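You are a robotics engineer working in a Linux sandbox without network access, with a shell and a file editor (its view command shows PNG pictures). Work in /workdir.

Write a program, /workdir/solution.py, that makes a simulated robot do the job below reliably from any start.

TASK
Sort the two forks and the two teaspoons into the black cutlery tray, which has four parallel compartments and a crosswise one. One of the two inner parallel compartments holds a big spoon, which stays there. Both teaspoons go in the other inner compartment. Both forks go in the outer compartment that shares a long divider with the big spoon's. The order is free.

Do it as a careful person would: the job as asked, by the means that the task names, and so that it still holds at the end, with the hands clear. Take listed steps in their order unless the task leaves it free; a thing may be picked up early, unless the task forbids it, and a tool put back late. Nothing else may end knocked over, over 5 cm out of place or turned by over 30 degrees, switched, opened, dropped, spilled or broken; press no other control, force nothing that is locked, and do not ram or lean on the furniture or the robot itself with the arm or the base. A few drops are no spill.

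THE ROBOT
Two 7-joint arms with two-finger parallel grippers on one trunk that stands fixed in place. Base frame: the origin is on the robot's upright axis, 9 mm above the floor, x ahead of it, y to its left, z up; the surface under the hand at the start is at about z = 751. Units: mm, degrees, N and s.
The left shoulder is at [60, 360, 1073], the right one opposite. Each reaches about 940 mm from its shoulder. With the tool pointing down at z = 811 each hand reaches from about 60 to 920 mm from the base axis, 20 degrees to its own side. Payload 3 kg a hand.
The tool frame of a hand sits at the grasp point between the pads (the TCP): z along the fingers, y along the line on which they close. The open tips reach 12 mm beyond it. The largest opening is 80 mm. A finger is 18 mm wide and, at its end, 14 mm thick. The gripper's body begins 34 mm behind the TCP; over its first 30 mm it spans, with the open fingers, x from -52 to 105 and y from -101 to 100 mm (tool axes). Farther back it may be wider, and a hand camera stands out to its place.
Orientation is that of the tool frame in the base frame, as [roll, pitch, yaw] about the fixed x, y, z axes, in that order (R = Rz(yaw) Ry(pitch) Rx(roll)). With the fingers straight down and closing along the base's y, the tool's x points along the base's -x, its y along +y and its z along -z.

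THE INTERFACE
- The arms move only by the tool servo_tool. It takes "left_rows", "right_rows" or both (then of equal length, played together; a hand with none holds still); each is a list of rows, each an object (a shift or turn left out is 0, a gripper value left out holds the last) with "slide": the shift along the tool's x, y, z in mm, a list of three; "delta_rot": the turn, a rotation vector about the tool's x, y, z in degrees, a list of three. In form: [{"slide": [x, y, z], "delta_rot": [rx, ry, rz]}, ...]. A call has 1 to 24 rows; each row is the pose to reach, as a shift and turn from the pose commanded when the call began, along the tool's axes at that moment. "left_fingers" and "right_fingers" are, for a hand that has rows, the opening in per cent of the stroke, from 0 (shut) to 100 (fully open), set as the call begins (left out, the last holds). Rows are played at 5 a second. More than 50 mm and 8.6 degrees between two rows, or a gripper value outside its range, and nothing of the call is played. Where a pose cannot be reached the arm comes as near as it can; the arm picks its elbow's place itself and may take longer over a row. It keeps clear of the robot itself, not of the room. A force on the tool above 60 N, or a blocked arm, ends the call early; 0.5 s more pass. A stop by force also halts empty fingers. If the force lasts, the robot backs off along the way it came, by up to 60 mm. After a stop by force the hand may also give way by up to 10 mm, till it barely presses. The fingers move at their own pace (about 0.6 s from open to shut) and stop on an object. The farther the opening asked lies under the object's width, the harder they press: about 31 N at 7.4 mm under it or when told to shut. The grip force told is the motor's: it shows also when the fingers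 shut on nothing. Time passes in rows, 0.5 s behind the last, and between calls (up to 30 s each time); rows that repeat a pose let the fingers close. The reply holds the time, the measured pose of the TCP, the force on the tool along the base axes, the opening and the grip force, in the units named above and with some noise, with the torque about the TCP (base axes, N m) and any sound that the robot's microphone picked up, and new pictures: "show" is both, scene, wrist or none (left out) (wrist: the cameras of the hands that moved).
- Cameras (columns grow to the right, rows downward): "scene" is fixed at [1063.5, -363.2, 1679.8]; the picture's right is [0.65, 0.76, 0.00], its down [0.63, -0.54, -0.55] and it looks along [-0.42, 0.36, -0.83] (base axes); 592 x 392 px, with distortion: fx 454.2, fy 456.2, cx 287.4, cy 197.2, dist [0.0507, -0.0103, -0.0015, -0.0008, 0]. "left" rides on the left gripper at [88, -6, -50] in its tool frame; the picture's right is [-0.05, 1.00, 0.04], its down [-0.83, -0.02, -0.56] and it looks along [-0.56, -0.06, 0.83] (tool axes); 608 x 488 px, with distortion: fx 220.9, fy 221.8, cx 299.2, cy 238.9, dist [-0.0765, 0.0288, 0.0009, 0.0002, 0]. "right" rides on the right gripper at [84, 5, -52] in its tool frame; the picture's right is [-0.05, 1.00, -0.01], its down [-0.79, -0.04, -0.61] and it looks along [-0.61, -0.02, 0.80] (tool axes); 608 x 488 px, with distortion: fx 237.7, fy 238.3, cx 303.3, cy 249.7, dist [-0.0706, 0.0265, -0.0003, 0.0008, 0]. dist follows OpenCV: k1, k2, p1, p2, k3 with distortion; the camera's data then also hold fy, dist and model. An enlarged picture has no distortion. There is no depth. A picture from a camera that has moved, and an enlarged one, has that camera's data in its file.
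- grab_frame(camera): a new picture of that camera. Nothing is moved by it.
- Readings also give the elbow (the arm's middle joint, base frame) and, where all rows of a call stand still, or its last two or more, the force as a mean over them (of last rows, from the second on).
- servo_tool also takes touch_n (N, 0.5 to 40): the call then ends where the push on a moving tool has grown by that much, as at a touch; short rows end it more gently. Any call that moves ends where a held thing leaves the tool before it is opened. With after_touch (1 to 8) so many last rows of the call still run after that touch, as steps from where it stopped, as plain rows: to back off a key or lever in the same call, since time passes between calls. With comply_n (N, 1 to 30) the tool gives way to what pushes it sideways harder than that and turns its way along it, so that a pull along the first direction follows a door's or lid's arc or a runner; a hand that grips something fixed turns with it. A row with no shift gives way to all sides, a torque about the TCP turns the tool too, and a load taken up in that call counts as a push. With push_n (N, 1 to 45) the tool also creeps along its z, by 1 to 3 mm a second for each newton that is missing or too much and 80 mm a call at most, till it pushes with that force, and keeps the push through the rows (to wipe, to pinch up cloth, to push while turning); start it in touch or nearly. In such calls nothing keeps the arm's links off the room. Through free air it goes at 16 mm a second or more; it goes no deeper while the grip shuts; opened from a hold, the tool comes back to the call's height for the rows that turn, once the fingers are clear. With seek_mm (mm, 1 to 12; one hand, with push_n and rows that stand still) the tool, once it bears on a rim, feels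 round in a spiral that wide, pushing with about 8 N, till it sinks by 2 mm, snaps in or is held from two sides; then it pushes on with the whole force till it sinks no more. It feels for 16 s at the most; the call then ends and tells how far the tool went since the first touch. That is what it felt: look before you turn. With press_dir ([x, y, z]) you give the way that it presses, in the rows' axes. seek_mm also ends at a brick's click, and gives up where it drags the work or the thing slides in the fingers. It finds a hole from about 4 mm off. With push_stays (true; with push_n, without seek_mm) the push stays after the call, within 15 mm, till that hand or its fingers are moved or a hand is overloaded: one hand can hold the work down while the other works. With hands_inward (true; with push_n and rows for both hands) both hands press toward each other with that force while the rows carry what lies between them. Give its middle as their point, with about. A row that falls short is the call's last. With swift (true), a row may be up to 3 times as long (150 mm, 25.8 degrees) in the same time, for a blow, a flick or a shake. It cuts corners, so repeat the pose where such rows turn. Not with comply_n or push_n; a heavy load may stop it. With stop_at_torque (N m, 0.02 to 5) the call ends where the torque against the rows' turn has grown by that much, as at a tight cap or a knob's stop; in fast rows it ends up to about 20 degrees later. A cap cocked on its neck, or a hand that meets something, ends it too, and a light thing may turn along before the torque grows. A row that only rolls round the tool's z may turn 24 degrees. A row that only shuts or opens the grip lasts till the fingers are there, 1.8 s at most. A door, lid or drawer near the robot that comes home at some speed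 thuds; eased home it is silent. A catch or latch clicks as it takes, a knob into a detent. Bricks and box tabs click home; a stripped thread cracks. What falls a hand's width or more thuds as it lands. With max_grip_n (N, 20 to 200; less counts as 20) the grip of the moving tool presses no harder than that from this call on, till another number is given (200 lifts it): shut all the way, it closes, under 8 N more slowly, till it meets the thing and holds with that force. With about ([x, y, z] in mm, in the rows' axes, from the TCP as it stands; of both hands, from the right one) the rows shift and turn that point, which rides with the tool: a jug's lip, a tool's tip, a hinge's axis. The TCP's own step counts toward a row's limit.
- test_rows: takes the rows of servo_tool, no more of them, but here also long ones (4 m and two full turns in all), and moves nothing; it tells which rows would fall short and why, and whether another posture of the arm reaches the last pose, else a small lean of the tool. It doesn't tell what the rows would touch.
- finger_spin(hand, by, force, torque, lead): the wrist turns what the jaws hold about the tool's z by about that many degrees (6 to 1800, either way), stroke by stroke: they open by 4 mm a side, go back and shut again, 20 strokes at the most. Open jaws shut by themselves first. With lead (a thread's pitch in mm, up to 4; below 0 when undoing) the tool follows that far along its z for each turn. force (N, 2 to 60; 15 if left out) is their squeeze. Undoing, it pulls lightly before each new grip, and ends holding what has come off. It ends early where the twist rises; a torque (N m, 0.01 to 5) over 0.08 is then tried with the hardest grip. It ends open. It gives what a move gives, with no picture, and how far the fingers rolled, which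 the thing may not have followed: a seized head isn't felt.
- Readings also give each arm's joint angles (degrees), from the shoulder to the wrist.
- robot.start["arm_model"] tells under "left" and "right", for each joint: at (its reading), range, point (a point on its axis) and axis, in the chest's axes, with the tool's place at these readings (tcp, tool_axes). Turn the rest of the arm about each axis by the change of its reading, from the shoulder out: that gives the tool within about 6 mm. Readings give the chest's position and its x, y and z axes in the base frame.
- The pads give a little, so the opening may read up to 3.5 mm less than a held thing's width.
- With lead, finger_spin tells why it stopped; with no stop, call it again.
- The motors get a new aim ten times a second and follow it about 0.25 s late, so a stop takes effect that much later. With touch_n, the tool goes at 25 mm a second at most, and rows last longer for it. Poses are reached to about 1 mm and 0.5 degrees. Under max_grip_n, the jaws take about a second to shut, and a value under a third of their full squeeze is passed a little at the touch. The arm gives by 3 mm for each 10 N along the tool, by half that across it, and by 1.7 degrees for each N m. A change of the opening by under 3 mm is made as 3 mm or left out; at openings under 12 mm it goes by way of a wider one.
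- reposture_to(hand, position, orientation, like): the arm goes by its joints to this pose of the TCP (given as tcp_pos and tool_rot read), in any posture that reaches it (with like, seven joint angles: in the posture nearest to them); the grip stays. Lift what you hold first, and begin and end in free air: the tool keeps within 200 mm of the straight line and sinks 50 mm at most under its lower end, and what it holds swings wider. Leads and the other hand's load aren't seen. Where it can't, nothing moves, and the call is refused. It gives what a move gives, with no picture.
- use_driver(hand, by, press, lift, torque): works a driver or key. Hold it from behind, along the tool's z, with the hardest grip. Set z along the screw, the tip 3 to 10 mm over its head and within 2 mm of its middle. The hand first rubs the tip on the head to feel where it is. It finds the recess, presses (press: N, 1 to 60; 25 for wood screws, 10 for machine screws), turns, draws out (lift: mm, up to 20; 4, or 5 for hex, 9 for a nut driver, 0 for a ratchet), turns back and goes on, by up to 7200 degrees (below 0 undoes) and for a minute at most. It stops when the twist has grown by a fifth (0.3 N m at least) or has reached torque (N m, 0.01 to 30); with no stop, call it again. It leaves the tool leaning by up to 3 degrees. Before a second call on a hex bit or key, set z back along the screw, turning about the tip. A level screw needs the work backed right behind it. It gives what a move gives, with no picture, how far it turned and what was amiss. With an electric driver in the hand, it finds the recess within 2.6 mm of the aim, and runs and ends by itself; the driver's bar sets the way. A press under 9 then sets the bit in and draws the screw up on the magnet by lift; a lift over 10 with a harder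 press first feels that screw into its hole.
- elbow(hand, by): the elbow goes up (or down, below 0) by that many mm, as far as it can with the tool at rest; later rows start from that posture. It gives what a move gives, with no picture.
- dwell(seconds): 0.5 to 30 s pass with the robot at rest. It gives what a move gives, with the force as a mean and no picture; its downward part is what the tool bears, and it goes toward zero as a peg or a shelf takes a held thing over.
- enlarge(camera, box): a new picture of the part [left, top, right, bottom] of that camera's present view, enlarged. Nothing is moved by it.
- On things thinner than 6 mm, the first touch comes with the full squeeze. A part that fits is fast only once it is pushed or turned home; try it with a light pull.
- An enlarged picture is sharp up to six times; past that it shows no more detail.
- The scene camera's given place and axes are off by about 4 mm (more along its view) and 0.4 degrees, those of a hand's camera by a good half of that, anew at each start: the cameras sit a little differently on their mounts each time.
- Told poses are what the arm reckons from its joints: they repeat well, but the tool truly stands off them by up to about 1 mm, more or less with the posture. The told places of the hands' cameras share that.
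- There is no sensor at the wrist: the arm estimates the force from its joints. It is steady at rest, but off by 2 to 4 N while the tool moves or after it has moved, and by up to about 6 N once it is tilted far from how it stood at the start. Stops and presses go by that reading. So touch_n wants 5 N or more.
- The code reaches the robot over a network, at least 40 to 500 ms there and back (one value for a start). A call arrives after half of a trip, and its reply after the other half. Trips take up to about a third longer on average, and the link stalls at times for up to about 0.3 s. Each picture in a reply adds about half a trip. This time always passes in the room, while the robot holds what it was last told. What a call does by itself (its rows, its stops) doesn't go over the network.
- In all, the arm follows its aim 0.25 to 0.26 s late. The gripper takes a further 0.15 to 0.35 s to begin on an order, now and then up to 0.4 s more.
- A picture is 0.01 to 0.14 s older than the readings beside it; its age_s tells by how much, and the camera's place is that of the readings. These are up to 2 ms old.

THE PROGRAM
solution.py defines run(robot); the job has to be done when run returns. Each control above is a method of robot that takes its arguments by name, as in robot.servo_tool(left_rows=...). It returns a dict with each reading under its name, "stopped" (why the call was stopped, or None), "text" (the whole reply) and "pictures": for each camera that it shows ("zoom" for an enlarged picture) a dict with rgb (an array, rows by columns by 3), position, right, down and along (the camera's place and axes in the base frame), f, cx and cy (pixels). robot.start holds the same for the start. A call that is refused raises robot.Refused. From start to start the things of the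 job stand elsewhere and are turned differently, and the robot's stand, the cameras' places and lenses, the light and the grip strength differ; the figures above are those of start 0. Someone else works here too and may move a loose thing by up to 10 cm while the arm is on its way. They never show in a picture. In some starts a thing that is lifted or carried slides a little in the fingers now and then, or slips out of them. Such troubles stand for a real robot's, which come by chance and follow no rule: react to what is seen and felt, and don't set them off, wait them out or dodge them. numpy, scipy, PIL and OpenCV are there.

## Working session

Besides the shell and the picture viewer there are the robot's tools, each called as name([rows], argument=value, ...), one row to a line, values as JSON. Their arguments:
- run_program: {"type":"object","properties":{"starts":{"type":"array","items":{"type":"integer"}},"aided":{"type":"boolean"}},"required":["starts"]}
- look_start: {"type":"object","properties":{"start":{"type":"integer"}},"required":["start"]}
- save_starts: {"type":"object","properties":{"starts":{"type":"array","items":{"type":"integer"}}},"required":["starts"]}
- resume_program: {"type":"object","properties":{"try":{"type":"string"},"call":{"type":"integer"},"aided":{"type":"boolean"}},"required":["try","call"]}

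Start 0 reads:
t: 0.0
left_tcp_pos: [608.3, 295.9, 1052.7]
left_tool_rot: [180.0, 0.0, -180.0]
left_ft_force: [0.0, 0.0, 0.0]
left_moment: [0.0, 0.0, 0.0]
left_width: 80.1
left_finger_force: 0.1
left_joint angles: [3.5, 1.8, 3.2, 119.1, -0.1, 59.0, 6.7]
left_elbow: [152.0, 349.9, 1386.0]
right_tcp_pos: [604.7, -269.3, 1045.8]
right_tool_rot: [-180.0, 0.0, -179.9]
right_ft_force: [0.0, 0.0, 0.0]
right_moment: [0.0, 0.0, 0.0]
right_width: 80.1
right_finger_force: 0.0
right_joint angles: [5.6, 2.2, 3.9, 119.6, -0.2, 58.2, 9.5]
right_elbow: [153.9, -345.1, 1385.9]
chest position: [-0.0, -0.2, 1072.9]
chest axes: [[1.0, 0.0002, 0.0], [-0.0002, 1.0, 0.0], [0.0, 0.0, 1.0]]
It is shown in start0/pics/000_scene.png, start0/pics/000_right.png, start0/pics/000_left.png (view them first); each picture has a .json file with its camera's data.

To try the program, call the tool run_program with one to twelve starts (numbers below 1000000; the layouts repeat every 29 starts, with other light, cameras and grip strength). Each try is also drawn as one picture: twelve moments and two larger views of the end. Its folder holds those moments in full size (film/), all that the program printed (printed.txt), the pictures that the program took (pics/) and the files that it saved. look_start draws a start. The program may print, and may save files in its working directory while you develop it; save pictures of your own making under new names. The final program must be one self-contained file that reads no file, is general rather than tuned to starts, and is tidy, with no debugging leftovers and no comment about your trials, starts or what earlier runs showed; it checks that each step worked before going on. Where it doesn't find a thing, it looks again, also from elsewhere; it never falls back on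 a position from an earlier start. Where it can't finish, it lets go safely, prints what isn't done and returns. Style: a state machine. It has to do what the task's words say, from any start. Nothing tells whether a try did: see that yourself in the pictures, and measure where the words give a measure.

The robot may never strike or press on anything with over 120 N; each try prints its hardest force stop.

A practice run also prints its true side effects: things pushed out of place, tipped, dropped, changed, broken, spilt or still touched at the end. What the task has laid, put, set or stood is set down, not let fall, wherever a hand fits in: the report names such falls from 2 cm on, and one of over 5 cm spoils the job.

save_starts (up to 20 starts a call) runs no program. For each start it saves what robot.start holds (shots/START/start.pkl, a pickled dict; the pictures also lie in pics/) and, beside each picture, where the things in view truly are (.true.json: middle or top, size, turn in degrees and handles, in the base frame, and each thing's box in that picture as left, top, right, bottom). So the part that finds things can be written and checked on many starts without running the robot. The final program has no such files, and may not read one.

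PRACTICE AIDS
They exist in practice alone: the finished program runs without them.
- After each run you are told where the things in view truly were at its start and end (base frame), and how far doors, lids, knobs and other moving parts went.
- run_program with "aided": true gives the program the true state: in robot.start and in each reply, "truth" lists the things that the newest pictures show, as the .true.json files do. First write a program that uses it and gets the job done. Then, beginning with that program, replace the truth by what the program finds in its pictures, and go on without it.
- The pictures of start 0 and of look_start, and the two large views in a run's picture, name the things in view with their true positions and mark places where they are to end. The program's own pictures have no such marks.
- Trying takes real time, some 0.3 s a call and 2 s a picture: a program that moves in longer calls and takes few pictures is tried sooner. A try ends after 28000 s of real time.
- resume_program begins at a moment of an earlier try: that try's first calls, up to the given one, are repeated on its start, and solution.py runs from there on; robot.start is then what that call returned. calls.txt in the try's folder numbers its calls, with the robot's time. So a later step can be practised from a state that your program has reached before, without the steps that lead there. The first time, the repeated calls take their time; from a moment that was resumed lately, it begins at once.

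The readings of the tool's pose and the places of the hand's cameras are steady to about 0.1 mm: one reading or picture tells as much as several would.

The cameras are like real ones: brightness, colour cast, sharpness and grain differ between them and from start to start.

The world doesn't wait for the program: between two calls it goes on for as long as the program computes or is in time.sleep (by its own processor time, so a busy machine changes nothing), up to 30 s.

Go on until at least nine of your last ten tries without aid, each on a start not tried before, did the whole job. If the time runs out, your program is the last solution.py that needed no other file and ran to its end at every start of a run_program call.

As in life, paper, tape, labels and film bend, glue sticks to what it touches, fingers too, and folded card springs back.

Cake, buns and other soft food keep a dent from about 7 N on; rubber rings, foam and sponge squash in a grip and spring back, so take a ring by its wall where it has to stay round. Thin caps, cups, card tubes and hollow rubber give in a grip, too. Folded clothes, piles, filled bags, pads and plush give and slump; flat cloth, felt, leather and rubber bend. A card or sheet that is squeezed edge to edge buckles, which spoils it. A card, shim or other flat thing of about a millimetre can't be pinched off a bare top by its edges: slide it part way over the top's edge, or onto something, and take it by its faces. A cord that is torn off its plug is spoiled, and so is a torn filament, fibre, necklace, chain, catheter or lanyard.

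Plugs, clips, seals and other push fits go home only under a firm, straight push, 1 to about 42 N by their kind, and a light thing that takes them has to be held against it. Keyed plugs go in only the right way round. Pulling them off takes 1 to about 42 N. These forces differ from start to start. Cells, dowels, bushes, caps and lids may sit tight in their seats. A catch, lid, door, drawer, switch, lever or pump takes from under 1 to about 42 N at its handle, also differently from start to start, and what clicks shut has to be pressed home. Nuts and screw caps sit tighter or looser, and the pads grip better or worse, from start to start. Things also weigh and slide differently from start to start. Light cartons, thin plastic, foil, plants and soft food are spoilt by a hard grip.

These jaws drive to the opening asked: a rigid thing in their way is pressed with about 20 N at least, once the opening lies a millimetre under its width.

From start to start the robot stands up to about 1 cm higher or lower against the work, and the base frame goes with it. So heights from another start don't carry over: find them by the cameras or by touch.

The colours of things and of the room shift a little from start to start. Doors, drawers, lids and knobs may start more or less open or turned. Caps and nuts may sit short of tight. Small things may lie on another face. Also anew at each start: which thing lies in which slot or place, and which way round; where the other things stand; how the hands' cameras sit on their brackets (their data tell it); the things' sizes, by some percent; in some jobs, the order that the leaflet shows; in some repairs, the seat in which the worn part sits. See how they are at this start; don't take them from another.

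```bash
cd /workdir; ls -laR . | head -50; cat start0/pics/*.json; nproc; free -g; python3 -c "import cv2, scipy, numpy; print(cv2.__version__, scipy.__version__, numpy.__version__)"; python3 --version; pip list 2>/dev/null
```

```text
.:
total 16
drwxr-xr-x  4 agent agent 4096 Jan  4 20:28 .
drwxr-xr-x 22 root  root  4096 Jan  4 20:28 ..
drwxr-xr-x  2 agent agent 4096 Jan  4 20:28 pics
drwxr-xr-x  3 agent agent 4096 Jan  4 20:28 start0

./pics:
total 8
drwxr-xr-x 2 agent agent 4096 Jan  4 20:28 .
drwxr-xr-x 4 agent agent 4096 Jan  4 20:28 ..

./start0:
total 12
drwxr-xr-x 3 agent agent 4096 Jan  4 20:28 .
drwxr-xr-x 4 agent agent 4096 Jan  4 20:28 ..
drwxr-xr-x 2 agent agent 4096 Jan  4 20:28 pics

./start0/pics:
total 1176
drwxr-xr-x 2 agent agent   4096 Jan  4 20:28 .
drwxr-xr-x 3 agent agent   4096 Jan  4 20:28 ..
-rw-r--r-- 1 agent agent    274 Jan  1  1970 000_left.json
-rw-r--r-- 1 agent agent 434871 Jan  1  1970 000_left.png
-rw-r--r-- 1 agent agent    274 Jan  1  1970 000_right.json
-rw-r--r-- 1 agent agent 352802 Jan  1  1970 000_right.png
-rw-r--r-- 1 agent agent    277 Jan  1  1970 000_scene.json
-rw-r--r-- 1 agent agent 385089 Jan  1  1970 000_scene.png
{"position": [521.0, 290.7, 1103.1], "right": [0.0472, 0.998, -0.0424], "down": [0.8287, -0.0155, 0.5594], "along": [0.5576, -0.0615, -0.8278], "f": 220.9, "cx": 299.2, "cy": 238.9, "fy": 221.8, "dist": [-0.0765, 0.0288, 0.0009, 0.0002, 0], "model": "radial", "age_s": 0.04}{"position": [521.1, -265.9, 1098.4], "right": [0.0473, 0.9988, 0.0072], "down": [0.7944, -0.042, 0.606], "along": [0.6056, -0.0229, -0.7954], "f": 237.7, "cx": 303.3, "cy": 249.7, "fy": 238.3, "dist": [-0.0706, 0.0265, -0.0003, 0.0008, 0], "model": "radial", "age_s": 0.04}{"position": [1063.5, -363.2, 1679.8], "right": [0.6538, 0.7566, 0.0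], "down": [0.6299, -0.5444, -0.5539], "along": [-0.4191, 0.3622, -0.8326], "f": 454.2, "cx": 287.4, "cy": 197.2, "fy": 456.2, "dist": [0.0507, -0.0103, -0.0015, -0.0008, 0], "model": "radial", "age_s": 0.104}2
               total        used        free      shared  buff/cache   available
Mem:               3           0           3           0           0           3
Swap:              0           0           0
4.12.0 1.16.1 2.3.5
Python 3.13.15
```

View /workdir/start0/pics/000_scene.png

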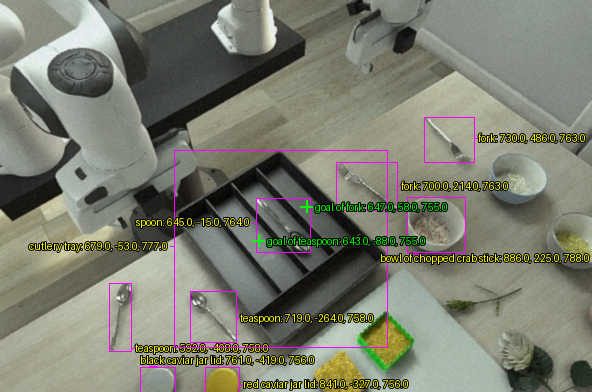

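View /workdir/start0/pics/000_right.png

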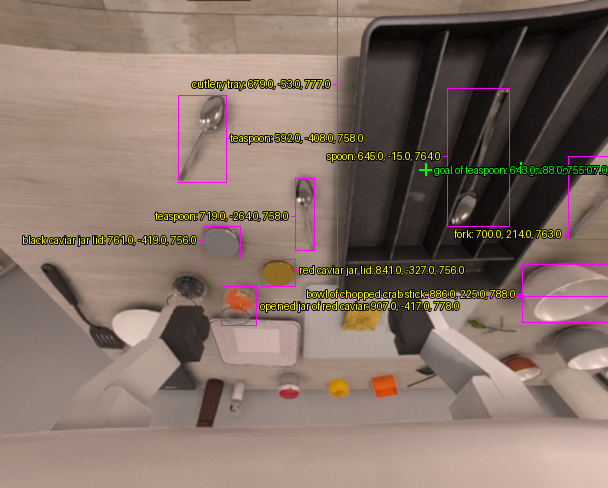

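View /workdir/start0/pics/000_left.png

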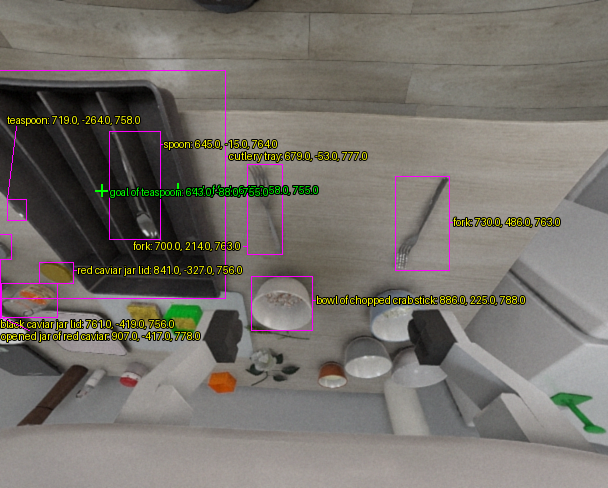

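save_starts(starts=[0,1,2,3,4,5,6,7,8,9,10,11,12,13,14,15,16,17])

```text
shots/0: start.pkl, pics/000_scene.true.json, pics/000_right.true.json, pics/000_left.true.json
shots/1: start.pkl, pics/000_scene.true.json, pics/000_right.true.json, pics/000_left.true.json
shots/2: start.pkl, pics/000_scene.true.json, pics/000_right.true.json, pics/000_left.true.json
shots/3: start.pkl, pics/000_scene.true.json, pics/000_right.true.json, pics/000_left.true.json
shots/4: start.pkl, pics/000_scene.true.json, pics/000_right.true.json, pics/000_left.true.json
shots/5: start.pkl, pics/000_scene.true.json, pics/000_right.true.json, pics/000_left.true.json
shots/6: start.pkl, pics/000_scene.true.json, pics/000_right.true.json, pics/000_left.true.json
shots/7: start.pkl, pics/000_scene.true.json, pics/000_right.true.json, pics/000_left.true.json
shots/8: start.pkl, pics/000_scene.true.json, pics/000_right.true.json, pics/000_left.true.json
shots/9: start.pkl, pics/000_scene.true.json, pics/000_right.true.json, pics/000_left.true.json
shots/10: start.pkl, pics/000_scene.true.json, pics/000_right.true.json, pics/000_left.true.json
shots/11: start.pkl, pics/000_scene.true.json, pics/000_right.true.json, pics/000_left.true.json
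shots/12: start.pkl, pics/000_scene.true.json, pics/000_right.true.json, pics/000_left.true.json
shots/13: start.pkl, pics/000_scene.true.json, pics/000_right.true.json, pics/000_left.true.json
shots/14: start.pkl, pics/000_scene.true.json, pics/000_right.true.json, pics/000_left.true.json
shots/15: start.pkl, pics/000_scene.true.json, pics/000_right.true.json, pics/000_left.true.json
shots/16: start.pkl, pics/000_scene.true.json, pics/000_right.true.json, pics/000_left.true.json
shots/17: start.pkl, pics/000_scene.true.json, pics/000_right.true.json, pics/000_left.true.json
```

```bash
cd /workdir; ls shots/0 shots/0/pics; cat shots/0/pics/000_scene.true.json; echo; python3 -c "
import pickle
d=pickle.load(open('shots/0/start.pkl','rb'))
for k,v in d.items():
    if k=='pictures':
        for c,p in v.items(): print(c,{a:(b.shape if a=='rgb' else b) for a,b in p.items()})
    else: print(k,repr(v))
"; python3 -m pip list 2>/dev/null; python3 -c "import torch" ; python3 -c "import sklearn"; python3 -c "import matplotlib"; which gcc g++ cc
```

```text
shots/0:
pics
start.pkl

shots/0/pics:
000_left.json
000_left.png
000_left.true.json
000_right.json
000_right.png
000_right.true.json
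000_scene.json
000_scene.png
000_scene.true.json
{"time_s": 0.0, "things": [{"name": "fork", "centre": [700.0, 214.0, 763.0], "size": [183.0, 24.0, 23.0], "yaw": -174.0, "tilt": 0, "foot_top_z": [751.0, 774.0], "handles": [[725.0, 216.0, 759.0]], "box": [336, 162, 397, 210]}, {"name": "cutlery tray", "top": [647.0, 58.0, 755.0], "size": [62.0, 281.0], "yaw": -92.0}, {"name": "fork", "centre": [730.0, 486.0, 763.0], "size": [183.0, 24.0, 23.0], "yaw": -14.0, "tilt": 0, "foot_top_z": [751.0, 774.0], "handles": [[705.0, 493.0, 759.0]], "box": [424, 117, 474, 162]}, {"name": "teaspoon", "centre": [719.0, -264.0, 758.0], "size": [140.0, 29.0, 14.0], "yaw": -176.0, "tilt": 0, "foot_top_z": [751.0, 765.0], "handles": [[739.0, -262.0, 758.0]], "box": [190, 291, 236, 342]}, {"name": "cutlery tray", "top": [643.0, -88.0, 755.0], "size": [62.0, 281.0], "yaw": -92.0}, {"name": "teaspoon", "centre": [592.0, -408.0, 758.0], "size": [140.0, 29.0, 14.0], "yaw": 138.0, "tilt": 0, "foot_top_z": [751.0, 765.0], "handles": [[607.0, -421.0, 758.0]], "box": [109, 283, 131, 351]}, {"name": "black caviar jar lid", "centre": [761.0, -419.0, 756.0], "size": [64.0, 64.0, 9.0], "yaw": -49.0, "tilt": 0, "foot_top_z": [751.0, 760.0], "box": [140, 367, 175, 401]}, {"name": "cutlery tray", "centre": [679.0, -53.0, 777.0], "size": [311.0, 381.0, 51.0], "yaw": -92.0, "tilt": 0, "foot_top_z": [751.0, 802.0], "box": [174, 150, 387, 347]}, {"name": "red caviar jar lid", "centre": [841.0, -327.0, 756.0], "size": [64.0, 64.0, 9.0], "yaw": -145.0, "tilt": 0, "foot_top_z": [751.0, 760.0], "box": [205, 367, 239, 400]}, {"name": "spoon", "centre": [645.0, -15.0, 764.0], "size": [189.0, 39.0, 18.0], "yaw": -2.0, "tilt": 0, "foot_top_z": [755.0, 773.0], "handles": [[619.0, -14.0, 764.0]], "box": [256, 198, 310, 252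]}, {"name": "bowl of chopped crab stick", "centre": [886.0, 225.0, 788.0], "size": [124.0, 121.0, 73.0], "yaw": -89.0, "tilt": 0, "foot_top_z": [751.0, 824.0], "box": [407, 197, 465, 252]}, {"name": "opened jar of red caviar", "centre": [907.0, -417.0, 778.0], "size": [66.0, 66.0, 54.0], "yaw": -151.0, "tilt": 0, "foot_top_z": [751.0, 805.0]}]}
stopped None
text 't: 0.0\nleft_tcp_pos: [608.3, 295.9, 1052.7]\nleft_tool_rot: [180.0, 0.0, -180.0]\nleft_ft_force: [0.0, 0.0, 0.0]\nleft_moment: [0.0, 0.0, 0.0]\nleft_width: 80.1\nleft_finger_force: 0.1\nleft_joint angles: [3.5, 1.8, 3.2, 119.1, -0.1, 59.0, 6.7]\nleft_elbow: [152.0, 349.9, 1386.0]\nright_tcp_pos: [604.7, -269.3, 1045.8]\nright_tool_rot: [-180.0, 0.0, -179.9]\nright_ft_force: [0.0, 0.0, 0.0]\nright_moment: [0.0, 0.0, 0.0]\nright_width: 80.1\nright_finger_force: 0.0\nright_joint angles: [5.6, 2.2, 3.9, 119.6, -0.2, 58.2, 9.5]\nright_elbow: [153.9, -345.1, 1385.9]\nchest position: [-0.0, -0.2, 1072.9]\nchest axes: [[1.0, 0.0002, 0.0], [-0.0002, 1.0, 0.0], [0.0, 0.0, 1.0]]'
t 0.0
left_tcp_pos [608.3, 295.9, 1052.7]
left_tool_rot [180.0, 0.0, -180.0]
left_ft_force [0.0, 0.0, 0.0]
left_moment [0.0, 0.0, 0.0]
left_width 80.1
left_finger_force 0.1
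left_joint angles [3.5, 1.8, 3.2, 119.1, -0.1, 59.0, 6.7]
left_elbow [152.0, 349.9, 1386.0]
right_tcp_pos [604.7, -269.3, 1045.8]
right_tool_rot [-180.0, 0.0, -179.9]
right_ft_force [0.0, 0.0, 0.0]
right_moment [0.0, 0.0, 0.0]
right_width 80.1
right_finger_force 0.0
right_joint angles [5.6, 2.2, 3.9, 119.6, -0.2, 58.2, 9.5]
right_elbow [153.9, -345.1, 1385.9]
chest position [-0.0, -0.2, 1072.9]
chest axes [[1.0, 0.0002, 0.0], [-0.0002, 1.0, 0.0], [0.0, 0.0, 1.0]]
scene {'position': array([1063.5, -363.2, 1679.8]), 'right': array([0.6538, 0.7566, 0.    ]), 'down': array([ 0.6299, -0.5444, -0.5539]), 'along': array([-0.4191,  0.3622, -0.8326]), 'f': 454.2, 'cx': 287.4, 'cy': 197.2, 'fy': 456.2, 'dist': array([ 0.0507, -0.0103, -0.0015, -0.0008,  0.    ]), 'model': 'radial', 'age_s': 0.104, 'rgb': (392, 592, 3)}
right {'position': array([ 521.1, -265.9, 1098.4]), 'right': array([0.0473, 0.9988, 0.0072]), 'down': array([ 0.7944, -0.042 ,  0.606 ]), 'along': array([ 0.6056, -0.0229, -0.7954]), 'f': 237.7, 'cx': 303.3, 'cy': 249.7, 'fy': 238.3, 'dist': array([-0.0706,  0.0265, -0.0003,  0.0008,  0.    ]), 'model': 'radial', 'age_s': 0.04, 'rgb': (488, 608, 3)}
left {'position': array([ 521. ,  290.7, 1103.1]), 'right': array([ 0.0472,  0.998 , -0.0424]), 'down': array([ 0.8287, -0.0155,  0.5594]), 'along': array([ 0.5576, -0.0615, -0.8278]), 'f': 220.9, 'cx': 299.2, 'cy': 238.9, 'fy': 221.8, 'dist': array([-0.0765,  0.0288,  0.0009,  0.0002,  0.    ]), 'model': 'radial', 'age_s': 0.04, 'rgb': (488, 608, 3)}
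arm_model {'left': {'at': [3.54, 1.79, 3.17, 119.15, -0.08, 59.05, 6.72], 'range': [[-164.0, 164.0], [-99.0, 99.0], [-164.0, 164.0], [6.0, 174.0], [-164.0, 164.0], [-33.0, 179.0], [-209.0, 119.0]], 'point': [[60.0, 360.0, 0.0], [60.0, 360.0, 0.0], [69.8, 359.4, 315.8], [151.7, 349.8, 313.3], [520.9, 306.1, 186.7], [520.9, 306.1, 186.7], [608.4, 295.7, 79.7]], 'axis': [[0.0, 0.0, -1.0], [0.0618, 0.9981, 0.0], [-0.0311, 0.0019, -0.9995], [0.1168, 0.9932, -0.0017], [-0.8518, 0.101, 0.514], [0.1174, 0.9931, -0.0006], [-0.0003, 0.0006, 1.0]], 'slides': [False, False, False, False, False, False, False], 'tcp': [608.4, 295.7, -20.3], 'tool_axes': [[-1.0, 0.0005, -0.0003], [0.0005, 1.0, -0.0006], [0.0003, -0.0006, -1.0]]}, 'right': {'at': [5.61, 2.24, 3.87, 119.62, -0.2, 58.19, 9.46], 'range': [[-164.0, 164.0], [-99.0, 99.0], [-164.0, 164.0], [6.0, 174.0], [-164.0, 164.0], [-33.0, 179.0], [-209.0, 119.0]], 'point': [[60.0, -360.0, 0.0], [60.0, -360.0, 0.0], [72.3, -358.8, 315.8], [153.6, -345.2, 312.5], [518.2, -284.0, 179.9], [518.2, -284.0, 179.9], [604.9, -269.4, 72.8]], 'axis': [[0.0, 0.0, 1.0], [-0.0978, 0.9952, 0.0], [0.0389, 0.0038, 0.9992], [-0.1647, 0.9864, 0.0026], [0.8375, 0.1412, -0.5278], [-0.1665, 0.986, -0.0004], [-0.0009, -0.0005, -1.0]], 'slides': [False, False, False, False, False, False, False], 'tcp': [604.8, -269.5, -27.2], 'tool_axes': [[-1.0, -0.0022, 0.0009], [-0.0022, 1.0, -0.0005], [-0.0009, -0.0005, -1.0]]}}Traceback (most recent call last):
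  File "<string>", line 1, in <module>
    import torch
ModuleNotFoundError: No module named 'torch'
Traceback (most recent call last):
  File "<string>", line 1, in <module>
    import sklearn
ModuleNotFoundError: No module named 'sklearn'
Traceback (most recent call last):
  File "<string>", line 1, in <module>
    import matplotlib
ModuleNotFoundError: No module named 'matplotlib'
which: no gcc in (/usr/local/sbin:/usr/local/bin:/usr/sbin:/usr/bin:/sbin:/bin)
which: no g++ in (/usr/local/sbin:/usr/local/bin:/usr/sbin:/usr/bin:/sbin:/bin)
which: no cc in (/usr/local/sbin:/usr/local/bin:/usr/sbin:/usr/bin:/sbin:/bin)
```

```bash
cd /workdir; mkdir -p dev view; cat > dev/mont.py <<'E'
import cv2, numpy as np, sys
def mont(ims, cols):
    h=max(i.shape[0] for i in ims); w=max(i.shape[1] for i in ims)
    rows=(len(ims)+cols-1)//cols
    M=np.zeros((rows*h,cols*w,3),np.uint8)
    for k,i in enumerate(ims):
        if i.ndim==2: i=cv2.cvtColor(i,cv2.COLOR_GRAY2BGR)
        M[k//cols*h:k//cols*h+i.shape[0],k%cols*w:k%cols*w+i.shape[1]]=i
    return M
E
python3 -c "
import sys; sys.path.insert(0,'dev')
from mont import *
for a in (0,9):
    ims=[]
    for s in range(a,a+9):
        i=cv2.imread(f'shots/{s}/pics/000_scene.png'); cv2.putText(i,str(s),(5,25),0,0.8,(0,255,255),2); ims.append(i)
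    cv2.imwrite(f'view/scenes{a}.png',mont(ims,3))
import json
for s in range(18):
    seen={}
    for c in ('scene','left','right'):
        for t in json.load(open(f'shots/{s}/pics/000_{c}.true.json'))['things']:
            seen[(t['name'],tuple(t.get('centre',t.get('top'))))]=t
    print('---',s)
    for k,t in sorted(seen.items()):
        if k[0] in ('fork','teaspoon','spoon','cutlery tray'): print('  ',k[0],[int(x) for x in k[1]],[int(x) for x in t['size']],t['yaw'],t.get('tilt'),t.get('foot_top_z'))
    print('   other:',[k[0] for k in seen if k[0] not in ('fork','teaspoon','spoon','cutlery tray')])
"
```

```text
--- 0
   cutlery tray [643, -88, 755] [62, 281] -92.0 None None
   cutlery tray [647, 58, 755] [62, 281] -92.0 None None
   cutlery tray [679, -53, 777] [311, 381, 51] -92.0 0 [751.0, 802.0]
   fork [700, 214, 763] [183, 24, 23] -174.0 0 [751.0, 774.0]
   fork [730, 486, 763] [183, 24, 23] -14.0 0 [751.0, 774.0]
   spoon [645, -15, 764] [189, 39, 18] -2.0 0 [755.0, 773.0]
   teaspoon [592, -408, 758] [140, 29, 14] 138.0 0 [751.0, 765.0]
   teaspoon [719, -264, 758] [140, 29, 14] -176.0 0 [751.0, 765.0]
   other: ['black caviar jar lid', 'red caviar jar lid', 'bowl of chopped crab stick', 'opened jar of red caviar']
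--- 1
   cutlery tray [533, -90, 760] [60, 279] 1.0 None None
   cutlery tray [639, -54, 782] [301, 378, 53] 1.0 0 [755.0, 809.0]
   cutlery tray [674, -89, 760] [60, 279] 1.0 None None
   fork [654, 214, 767] [185, 24, 23] -8.0 0 [755.0, 778.0]
   fork [669, 333, 767] [185, 24, 23] -129.0 0 [755.0, 778.0]
   spoon [604, -89, 768] [189, 39, 18] 91.0 0 [760.0, 777.0]
   teaspoon [474, -451, 762] [140, 29, 14] 97.0 0 [755.0, 769.0]
   teaspoon [641, -408, 762] [140, 29, 14] 128.0 0 [755.0, 769.0]
   other: ['bowl of chopped crab stick', 'black caviar jar lid', 'red caviar jar lid', 'large square mould', 'layered salad portion', 'opened jar of black caviar']
--- 2
   cutlery tray [677, 24, 790] [312, 380, 48] 86.0 0 [766.0, 815.0]
   cutlery tray [705, -87, 770] [62, 281] 86.0 None None
   cutlery tray [714, 59, 770] [62, 281] 86.0 None None
   fork [610, 256, 776] [191, 24, 20] -169.0 0 [766.0, 786.0]
   fork [762, 391, 776] [191, 24, 20] -118.0 0 [766.0, 786.0]
   spoon [710, -14, 779] [189, 39, 18] 176.0 0 [770.0, 788.0]
   teaspoon [559, -309, 773] [140, 29, 14] -123.0 0 [766.0, 780.0]
   teaspoon [669, -227, 773] [140, 29, 14] -131.0 0 [766.0, 780.0]
   other: ['red caviar jar lid', 'bowl of chopped crab stick', 'black caviar jar lid', 'opened jar of red caviar']
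--- 3
   cutlery tray [728, 36, 783] [288, 345, 47] 80.0 0 [759.0, 806.0]
   cutlery tray [742, -69, 763] [58, 255] 80.0 None None
   cutlery tray [765, 64, 763] [58, 255] 80.0 None None
   fork [763, 526, 769] [182, 23, 21] -58.0 0 [759.0, 780.0]
   fork [777, 272, 769] [182, 23, 21] -22.0 0 [759.0, 780.0]
   spoon [753, -2, 772] [189, 39, 18] 170.0 0 [763.0, 780.0]
   teaspoon [637, -369, 766] [140, 29, 14] -161.0 0 [759.0, 773.0]
   teaspoon [707, -202, 766] [140, 29, 14] -107.0 0 [759.0, 773.0]
   other: ['bowl of chopped crab stick']
--- 4
   cutlery tray [727, 32, 792] [299, 390, 51] 82.0 0 [766.0, 818.0]
   cutlery tray [748, -77, 771] [60, 288] 82.0 None None
   cutlery tray [767, 61, 771] [60, 288] 82.0 None None
   fork [729, 298, 778] [190, 24, 23] -36.0 0 [766.0, 790.0]
   fork [829, 530, 778] [190, 24, 23] -106.0 0 [766.0, 790.0]
   spoon [757, -8, 779] [189, 39, 18] 172.0 0 [771.0, 788.0]
   teaspoon [735, -361, 774] [140, 29, 14] 165.0 0 [766.0, 781.0]
   teaspoon [748, -472, 774] [140, 29, 14] -157.0 0 [766.0, 781.0]
   other: ['red caviar jar lid']
--- 5
   cutlery tray [553, 92, 761] [59, 259] -7.0 None None
   cutlery tray [660, 111, 783] [296, 351, 53] -7.0 0 [757.0, 809.0]
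   cutlery tray [691, 75, 761] [59, 259] -7.0 None None
   fork [534, 612, 767] [187, 24, 20] 108.0 0 [757.0, 777.0]
   fork [619, 386, 767] [187, 24, 20] -152.0 0 [757.0, 777.0]
   spoon [622, 84, 770] [189, 39, 18] 83.0 0 [761.0, 778.0]
   teaspoon [636, -459, 764] [140, 29, 14] -100.0 0 [757.0, 771.0]
   teaspoon [656, -184, 764] [140, 29, 14] 24.0 0 [757.0, 771.0]
   other: ['red caviar jar lid', 'opened jar of red caviar', 'bowl of chopped crab stick', 'black caviar jar lid', 'bowl of chopped egg']
--- 6
   cutlery tray [666, -24, 755] [62, 271] 176.0 None None
   cutlery tray [700, -60, 777] [308, 367, 52] 176.0 0 [751.0, 803.0]
   cutlery tray [810, -34, 755] [62, 271] 176.0 None None
   fork [670, 352, 762] [209, 27, 23] -159.0 0 [751.0, 774.0]
   fork [740, 250, 762] [209, 27, 23] 1.0 0 [751.0, 774.0]
   spoon [738, -29, 764] [189, 39, 18] -94.0 0 [755.0, 773.0]
   teaspoon [659, -551, 758] [140, 29, 14] -123.0 0 [751.0, 765.0]
   teaspoon [761, -371, 758] [140, 29, 14] 104.0 0 [751.0, 765.0]
   other: []
--- 7
   cutlery tray [528, 87, 769] [57, 288] 6.0 None None
   cutlery tray [623, 133, 789] [284, 389, 49] 6.0 0 [765.0, 814.0]
   cutlery tray [660, 102, 769] [57, 288] 6.0 None None
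   fork [492, 544, 776] [182, 23, 21] 103.0 0 [765.0, 786.0]
   fork [665, 532, 776] [182, 23, 21] 51.0 0 [765.0, 786.0]
   spoon [594, 94, 778] [189, 39, 18] 96.0 0 [769.0, 787.0]
   teaspoon [642, -154, 772] [140, 29, 14] 167.0 0 [765.0, 779.0]
   teaspoon [736, -323, 772] [140, 29, 14] 21.0 0 [765.0, 779.0]
   other: ['red caviar jar lid', 'black caviar jar lid', 'bowl of chopped crab stick']
--- 8
   cutlery tray [713, 78, 782] [301, 341, 47] 98.0 0 [758.0, 805.0]
   cutlery tray [739, 117, 762] [60, 252] 98.0 None None
   cutlery tray [758, -23, 762] [60, 252] 98.0 None None
   fork [676, 458, 770] [187, 24, 23] 153.0 0 [758.0, 781.0]
   fork [701, 321, 770] [187, 24, 23] 1.0 0 [758.0, 781.0]
   spoon [749, 47, 771] [189, 39, 18] -172.0 0 [762.0, 780.0]
   teaspoon [739, -184, 766] [140, 29, 14] 17.0 0 [758.0, 773.0]
   teaspoon [784, -432, 766] [140, 29, 14] -121.0 0 [758.0, 773.0]
   other: ['black caviar jar lid', 'red caviar jar lid', 'opened jar of black caviar']
--- 9
   cutlery tray [691, 36, 790] [302, 334, 51] 88.0 0 [764.0, 815.0]
   cutlery tray [718, -71, 768] [60, 247] 88.0 None None
   cutlery tray [723, 71, 768] [60, 247] 88.0 None None
   fork [648, 410, 776] [190, 24, 23] 163.0 0 [764.0, 787.0]
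   fork [777, 284, 776] [190, 24, 23] 178.0 0 [764.0, 787.0]
   spoon [720, 0, 777] [189, 39, 18] 178.0 0 [768.0, 786.0]
   teaspoon [604, -265, 771] [140, 29, 14] 109.0 0 [764.0, 778.0]
   teaspoon [709, -349, 771] [140, 29, 14] -65.0 0 [764.0, 778.0]
   other: ['red caviar jar lid', 'opened jar of red caviar', 'black caviar jar lid', 'bowl of chopped crab stick', 'bowl of chopped egg', 'opened jar of black caviar']
--- 10
   cutlery tray [632, 107, 764] [56, 265] -89.0 None None
   cutlery tray [634, -24, 764] [56, 265] -89.0 None None
   cutlery tray [667, 9, 786] [279, 359, 54] -89.0 0 [759.0, 813.0]
   fork [596, 428, 770] [207, 27, 21] 20.0 0 [759.0, 781.0]
   fork [718, 227, 770] [207, 27, 21] 25.0 0 [759.0, 781.0]
   spoon [633, 41, 772] [189, 39, 18] 1.0 0 [764.0, 781.0]
   teaspoon [594, -428, 766] [140, 29, 14] -27.0 0 [759.0, 773.0]
   teaspoon [669, -250, 766] [140, 29, 14] -148.0 0 [759.0, 773.0]
   other: ['red caviar jar lid', 'bowl of chopped crab stick', 'black caviar jar lid', 'bowl of chopped egg', 'opened jar of red caviar', 'large square mould']
--- 11
   cutlery tray [586, 180, 757] [55, 257] -80.0 None None
   cutlery tray [608, 52, 757] [55, 257] -80.0 None None
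   cutlery tray [634, 90, 777] [277, 348, 48] -80.0 0 [753.0, 802.0]
   fork [635, 296, 765] [209, 27, 23] 1.0 0 [753.0, 777.0]
   fork [645, 651, 765] [209, 27, 23] -85.0 0 [753.0, 777.0]
   spoon [597, 116, 766] [189, 39, 18] 10.0 0 [757.0, 775.0]
   teaspoon [669, -285, 760] [140, 29, 14] -55.0 0 [753.0, 767.0]
   teaspoon [684, -96, 760] [140, 29, 14] 20.0 0 [753.0, 767.0]
   other: ['red caviar jar lid', 'black caviar jar lid']
--- 12
   cutlery tray [646, -71, 760] [59, 252] 177.0 None None
   cutlery tray [679, -104, 782] [296, 341, 51] 177.0 0 [756.0, 807.0]
   cutlery tray [784, -78, 760] [59, 252] 177.0 None None
   fork [722, 449, 767] [189, 24, 22] 103.0 0 [756.0, 778.0]
   fork [728, 176, 767] [189, 24, 22] 20.0 0 [756.0, 778.0]
   spoon [715, -75, 769] [189, 39, 18] -93.0 0 [760.0, 778.0]
   teaspoon [491, -454, 763] [140, 29, 14] -102.0 0 [756.0, 770.0]
   teaspoon [595, -558, 763] [140, 29, 14] 65.0 0 [756.0, 770.0]
   other: ['black caviar jar lid', 'bowl of chopped crab stick', 'red caviar jar lid', 'bowl of chopped egg']
--- 13
   cutlery tray [681, 35, 757] [61, 251] 179.0 None None
   cutlery tray [716, 4, 779] [305, 340, 51] 179.0 0 [753.0, 804.0]
   cutlery tray [823, 34, 757] [61, 251] 179.0 None None
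   fork [616, 404, 764] [194, 25, 22] 136.0 0 [753.0, 775.0]
   fork [678, 284, 764] [194, 25, 22] -2.0 0 [753.0, 775.0]
   spoon [752, 34, 766] [189, 39, 18] -91.0 0 [757.0, 775.0]
   teaspoon [640, -297, 760] [140, 29, 14] 108.0 0 [753.0, 767.0]
   teaspoon [705, -412, 760] [140, 29, 14] -169.0 0 [753.0, 767.0]
   other: ['red caviar jar lid']
--- 14
   cutlery tray [656, -106, 767] [61, 269] -97.0 None None
   cutlery tray [674, 36, 767] [61, 269] -97.0 None None
   cutlery tray [693, -74, 786] [304, 364, 47] -97.0 0 [763.0, 810.0]
   fork [723, 221, 775] [194, 25, 23] -20.0 0 [763.0, 786.0]
   fork [723, 360, 775] [194, 25, 23] 122.0 0 [763.0, 786.0]
   spoon [665, -35, 775] [189, 39, 18] -7.0 0 [767.0, 784.0]
   teaspoon [578, -340, 770] [140, 29, 14] -87.0 0 [763.0, 777.0]
   teaspoon [582, -534, 770] [140, 29, 14] 136.0 0 [763.0, 777.0]
   other: ['red caviar jar lid', 'black caviar jar lid', 'opened jar of black caviar', 'opened jar of red caviar']
--- 15
   cutlery tray [628, -147, 754] [63, 250] -97.0 None None
   cutlery tray [646, -1, 754] [63, 250] -97.0 None None
   cutlery tray [664, -114, 775] [314, 338, 51] -97.0 0 [750.0, 801.0]
   fork [670, 104, 761] [195, 25, 22] 180.0 0 [750.0, 772.0]
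   fork [766, 267, 761] [195, 25, 22] -68.0 0 [750.0, 772.0]
   spoon [637, -74, 763] [189, 39, 18] -7.0 0 [754.0, 772.0]
   teaspoon [617, -498, 757] [140, 29, 14] 92.0 0 [750.0, 764.0]
   teaspoon [627, -397, 757] [140, 29, 14] -7.0 0 [750.0, 764.0]
   other: ['red caviar jar lid', 'black caviar jar lid']
--- 16
   cutlery tray [667, 7, 795] [308, 344, 54] 95.0 0 [768.0, 822.0]
   cutlery tray [696, 46, 772] [62, 254] 95.0 None None
   cutlery tray [707, -98, 772] [62, 254] 95.0 None None
   fork [573, 263, 779] [192, 25, 22] 29.0 0 [767.0, 790.0]
   fork [599, 513, 779] [192, 25, 22] -50.0 0 [768.0, 790.0]
   spoon [702, -26, 781] [189, 39, 18] -175.0 0 [772.0, 790.0]
   teaspoon [573, -317, 775] [140, 29, 14] 89.0 0 [768.0, 782.0]
   teaspoon [773, -340, 775] [140, 29, 14] -96.0 0 [768.0, 782.0]
   other: ['red caviar jar lid', 'black caviar jar lid']
--- 17
   cutlery tray [604, -35, 759] [59, 248] -4.0 None None
   cutlery tray [709, -11, 782] [294, 336, 53] -4.0 0 [755.0, 808.0]
   cutlery tray [741, -45, 759] [59, 248] -4.0 None None
   fork [588, 470, 765] [192, 25, 20] -158.0 0 [755.0, 775.0]
   fork [711, 302, 765] [192, 25, 20] 99.0 0 [755.0, 775.0]
   spoon [672, -40, 768] [189, 39, 18] 86.0 0 [759.0, 777.0]
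   teaspoon [586, -286, 762] [140, 29, 14] -113.0 0 [755.0, 769.0]
   teaspoon [717, -457, 762] [140, 29, 14] 131.0 0 [755.0, 769.0]
   other: ['black caviar jar lid', 'bowl of chopped crab stick', 'red caviar jar lid']
```

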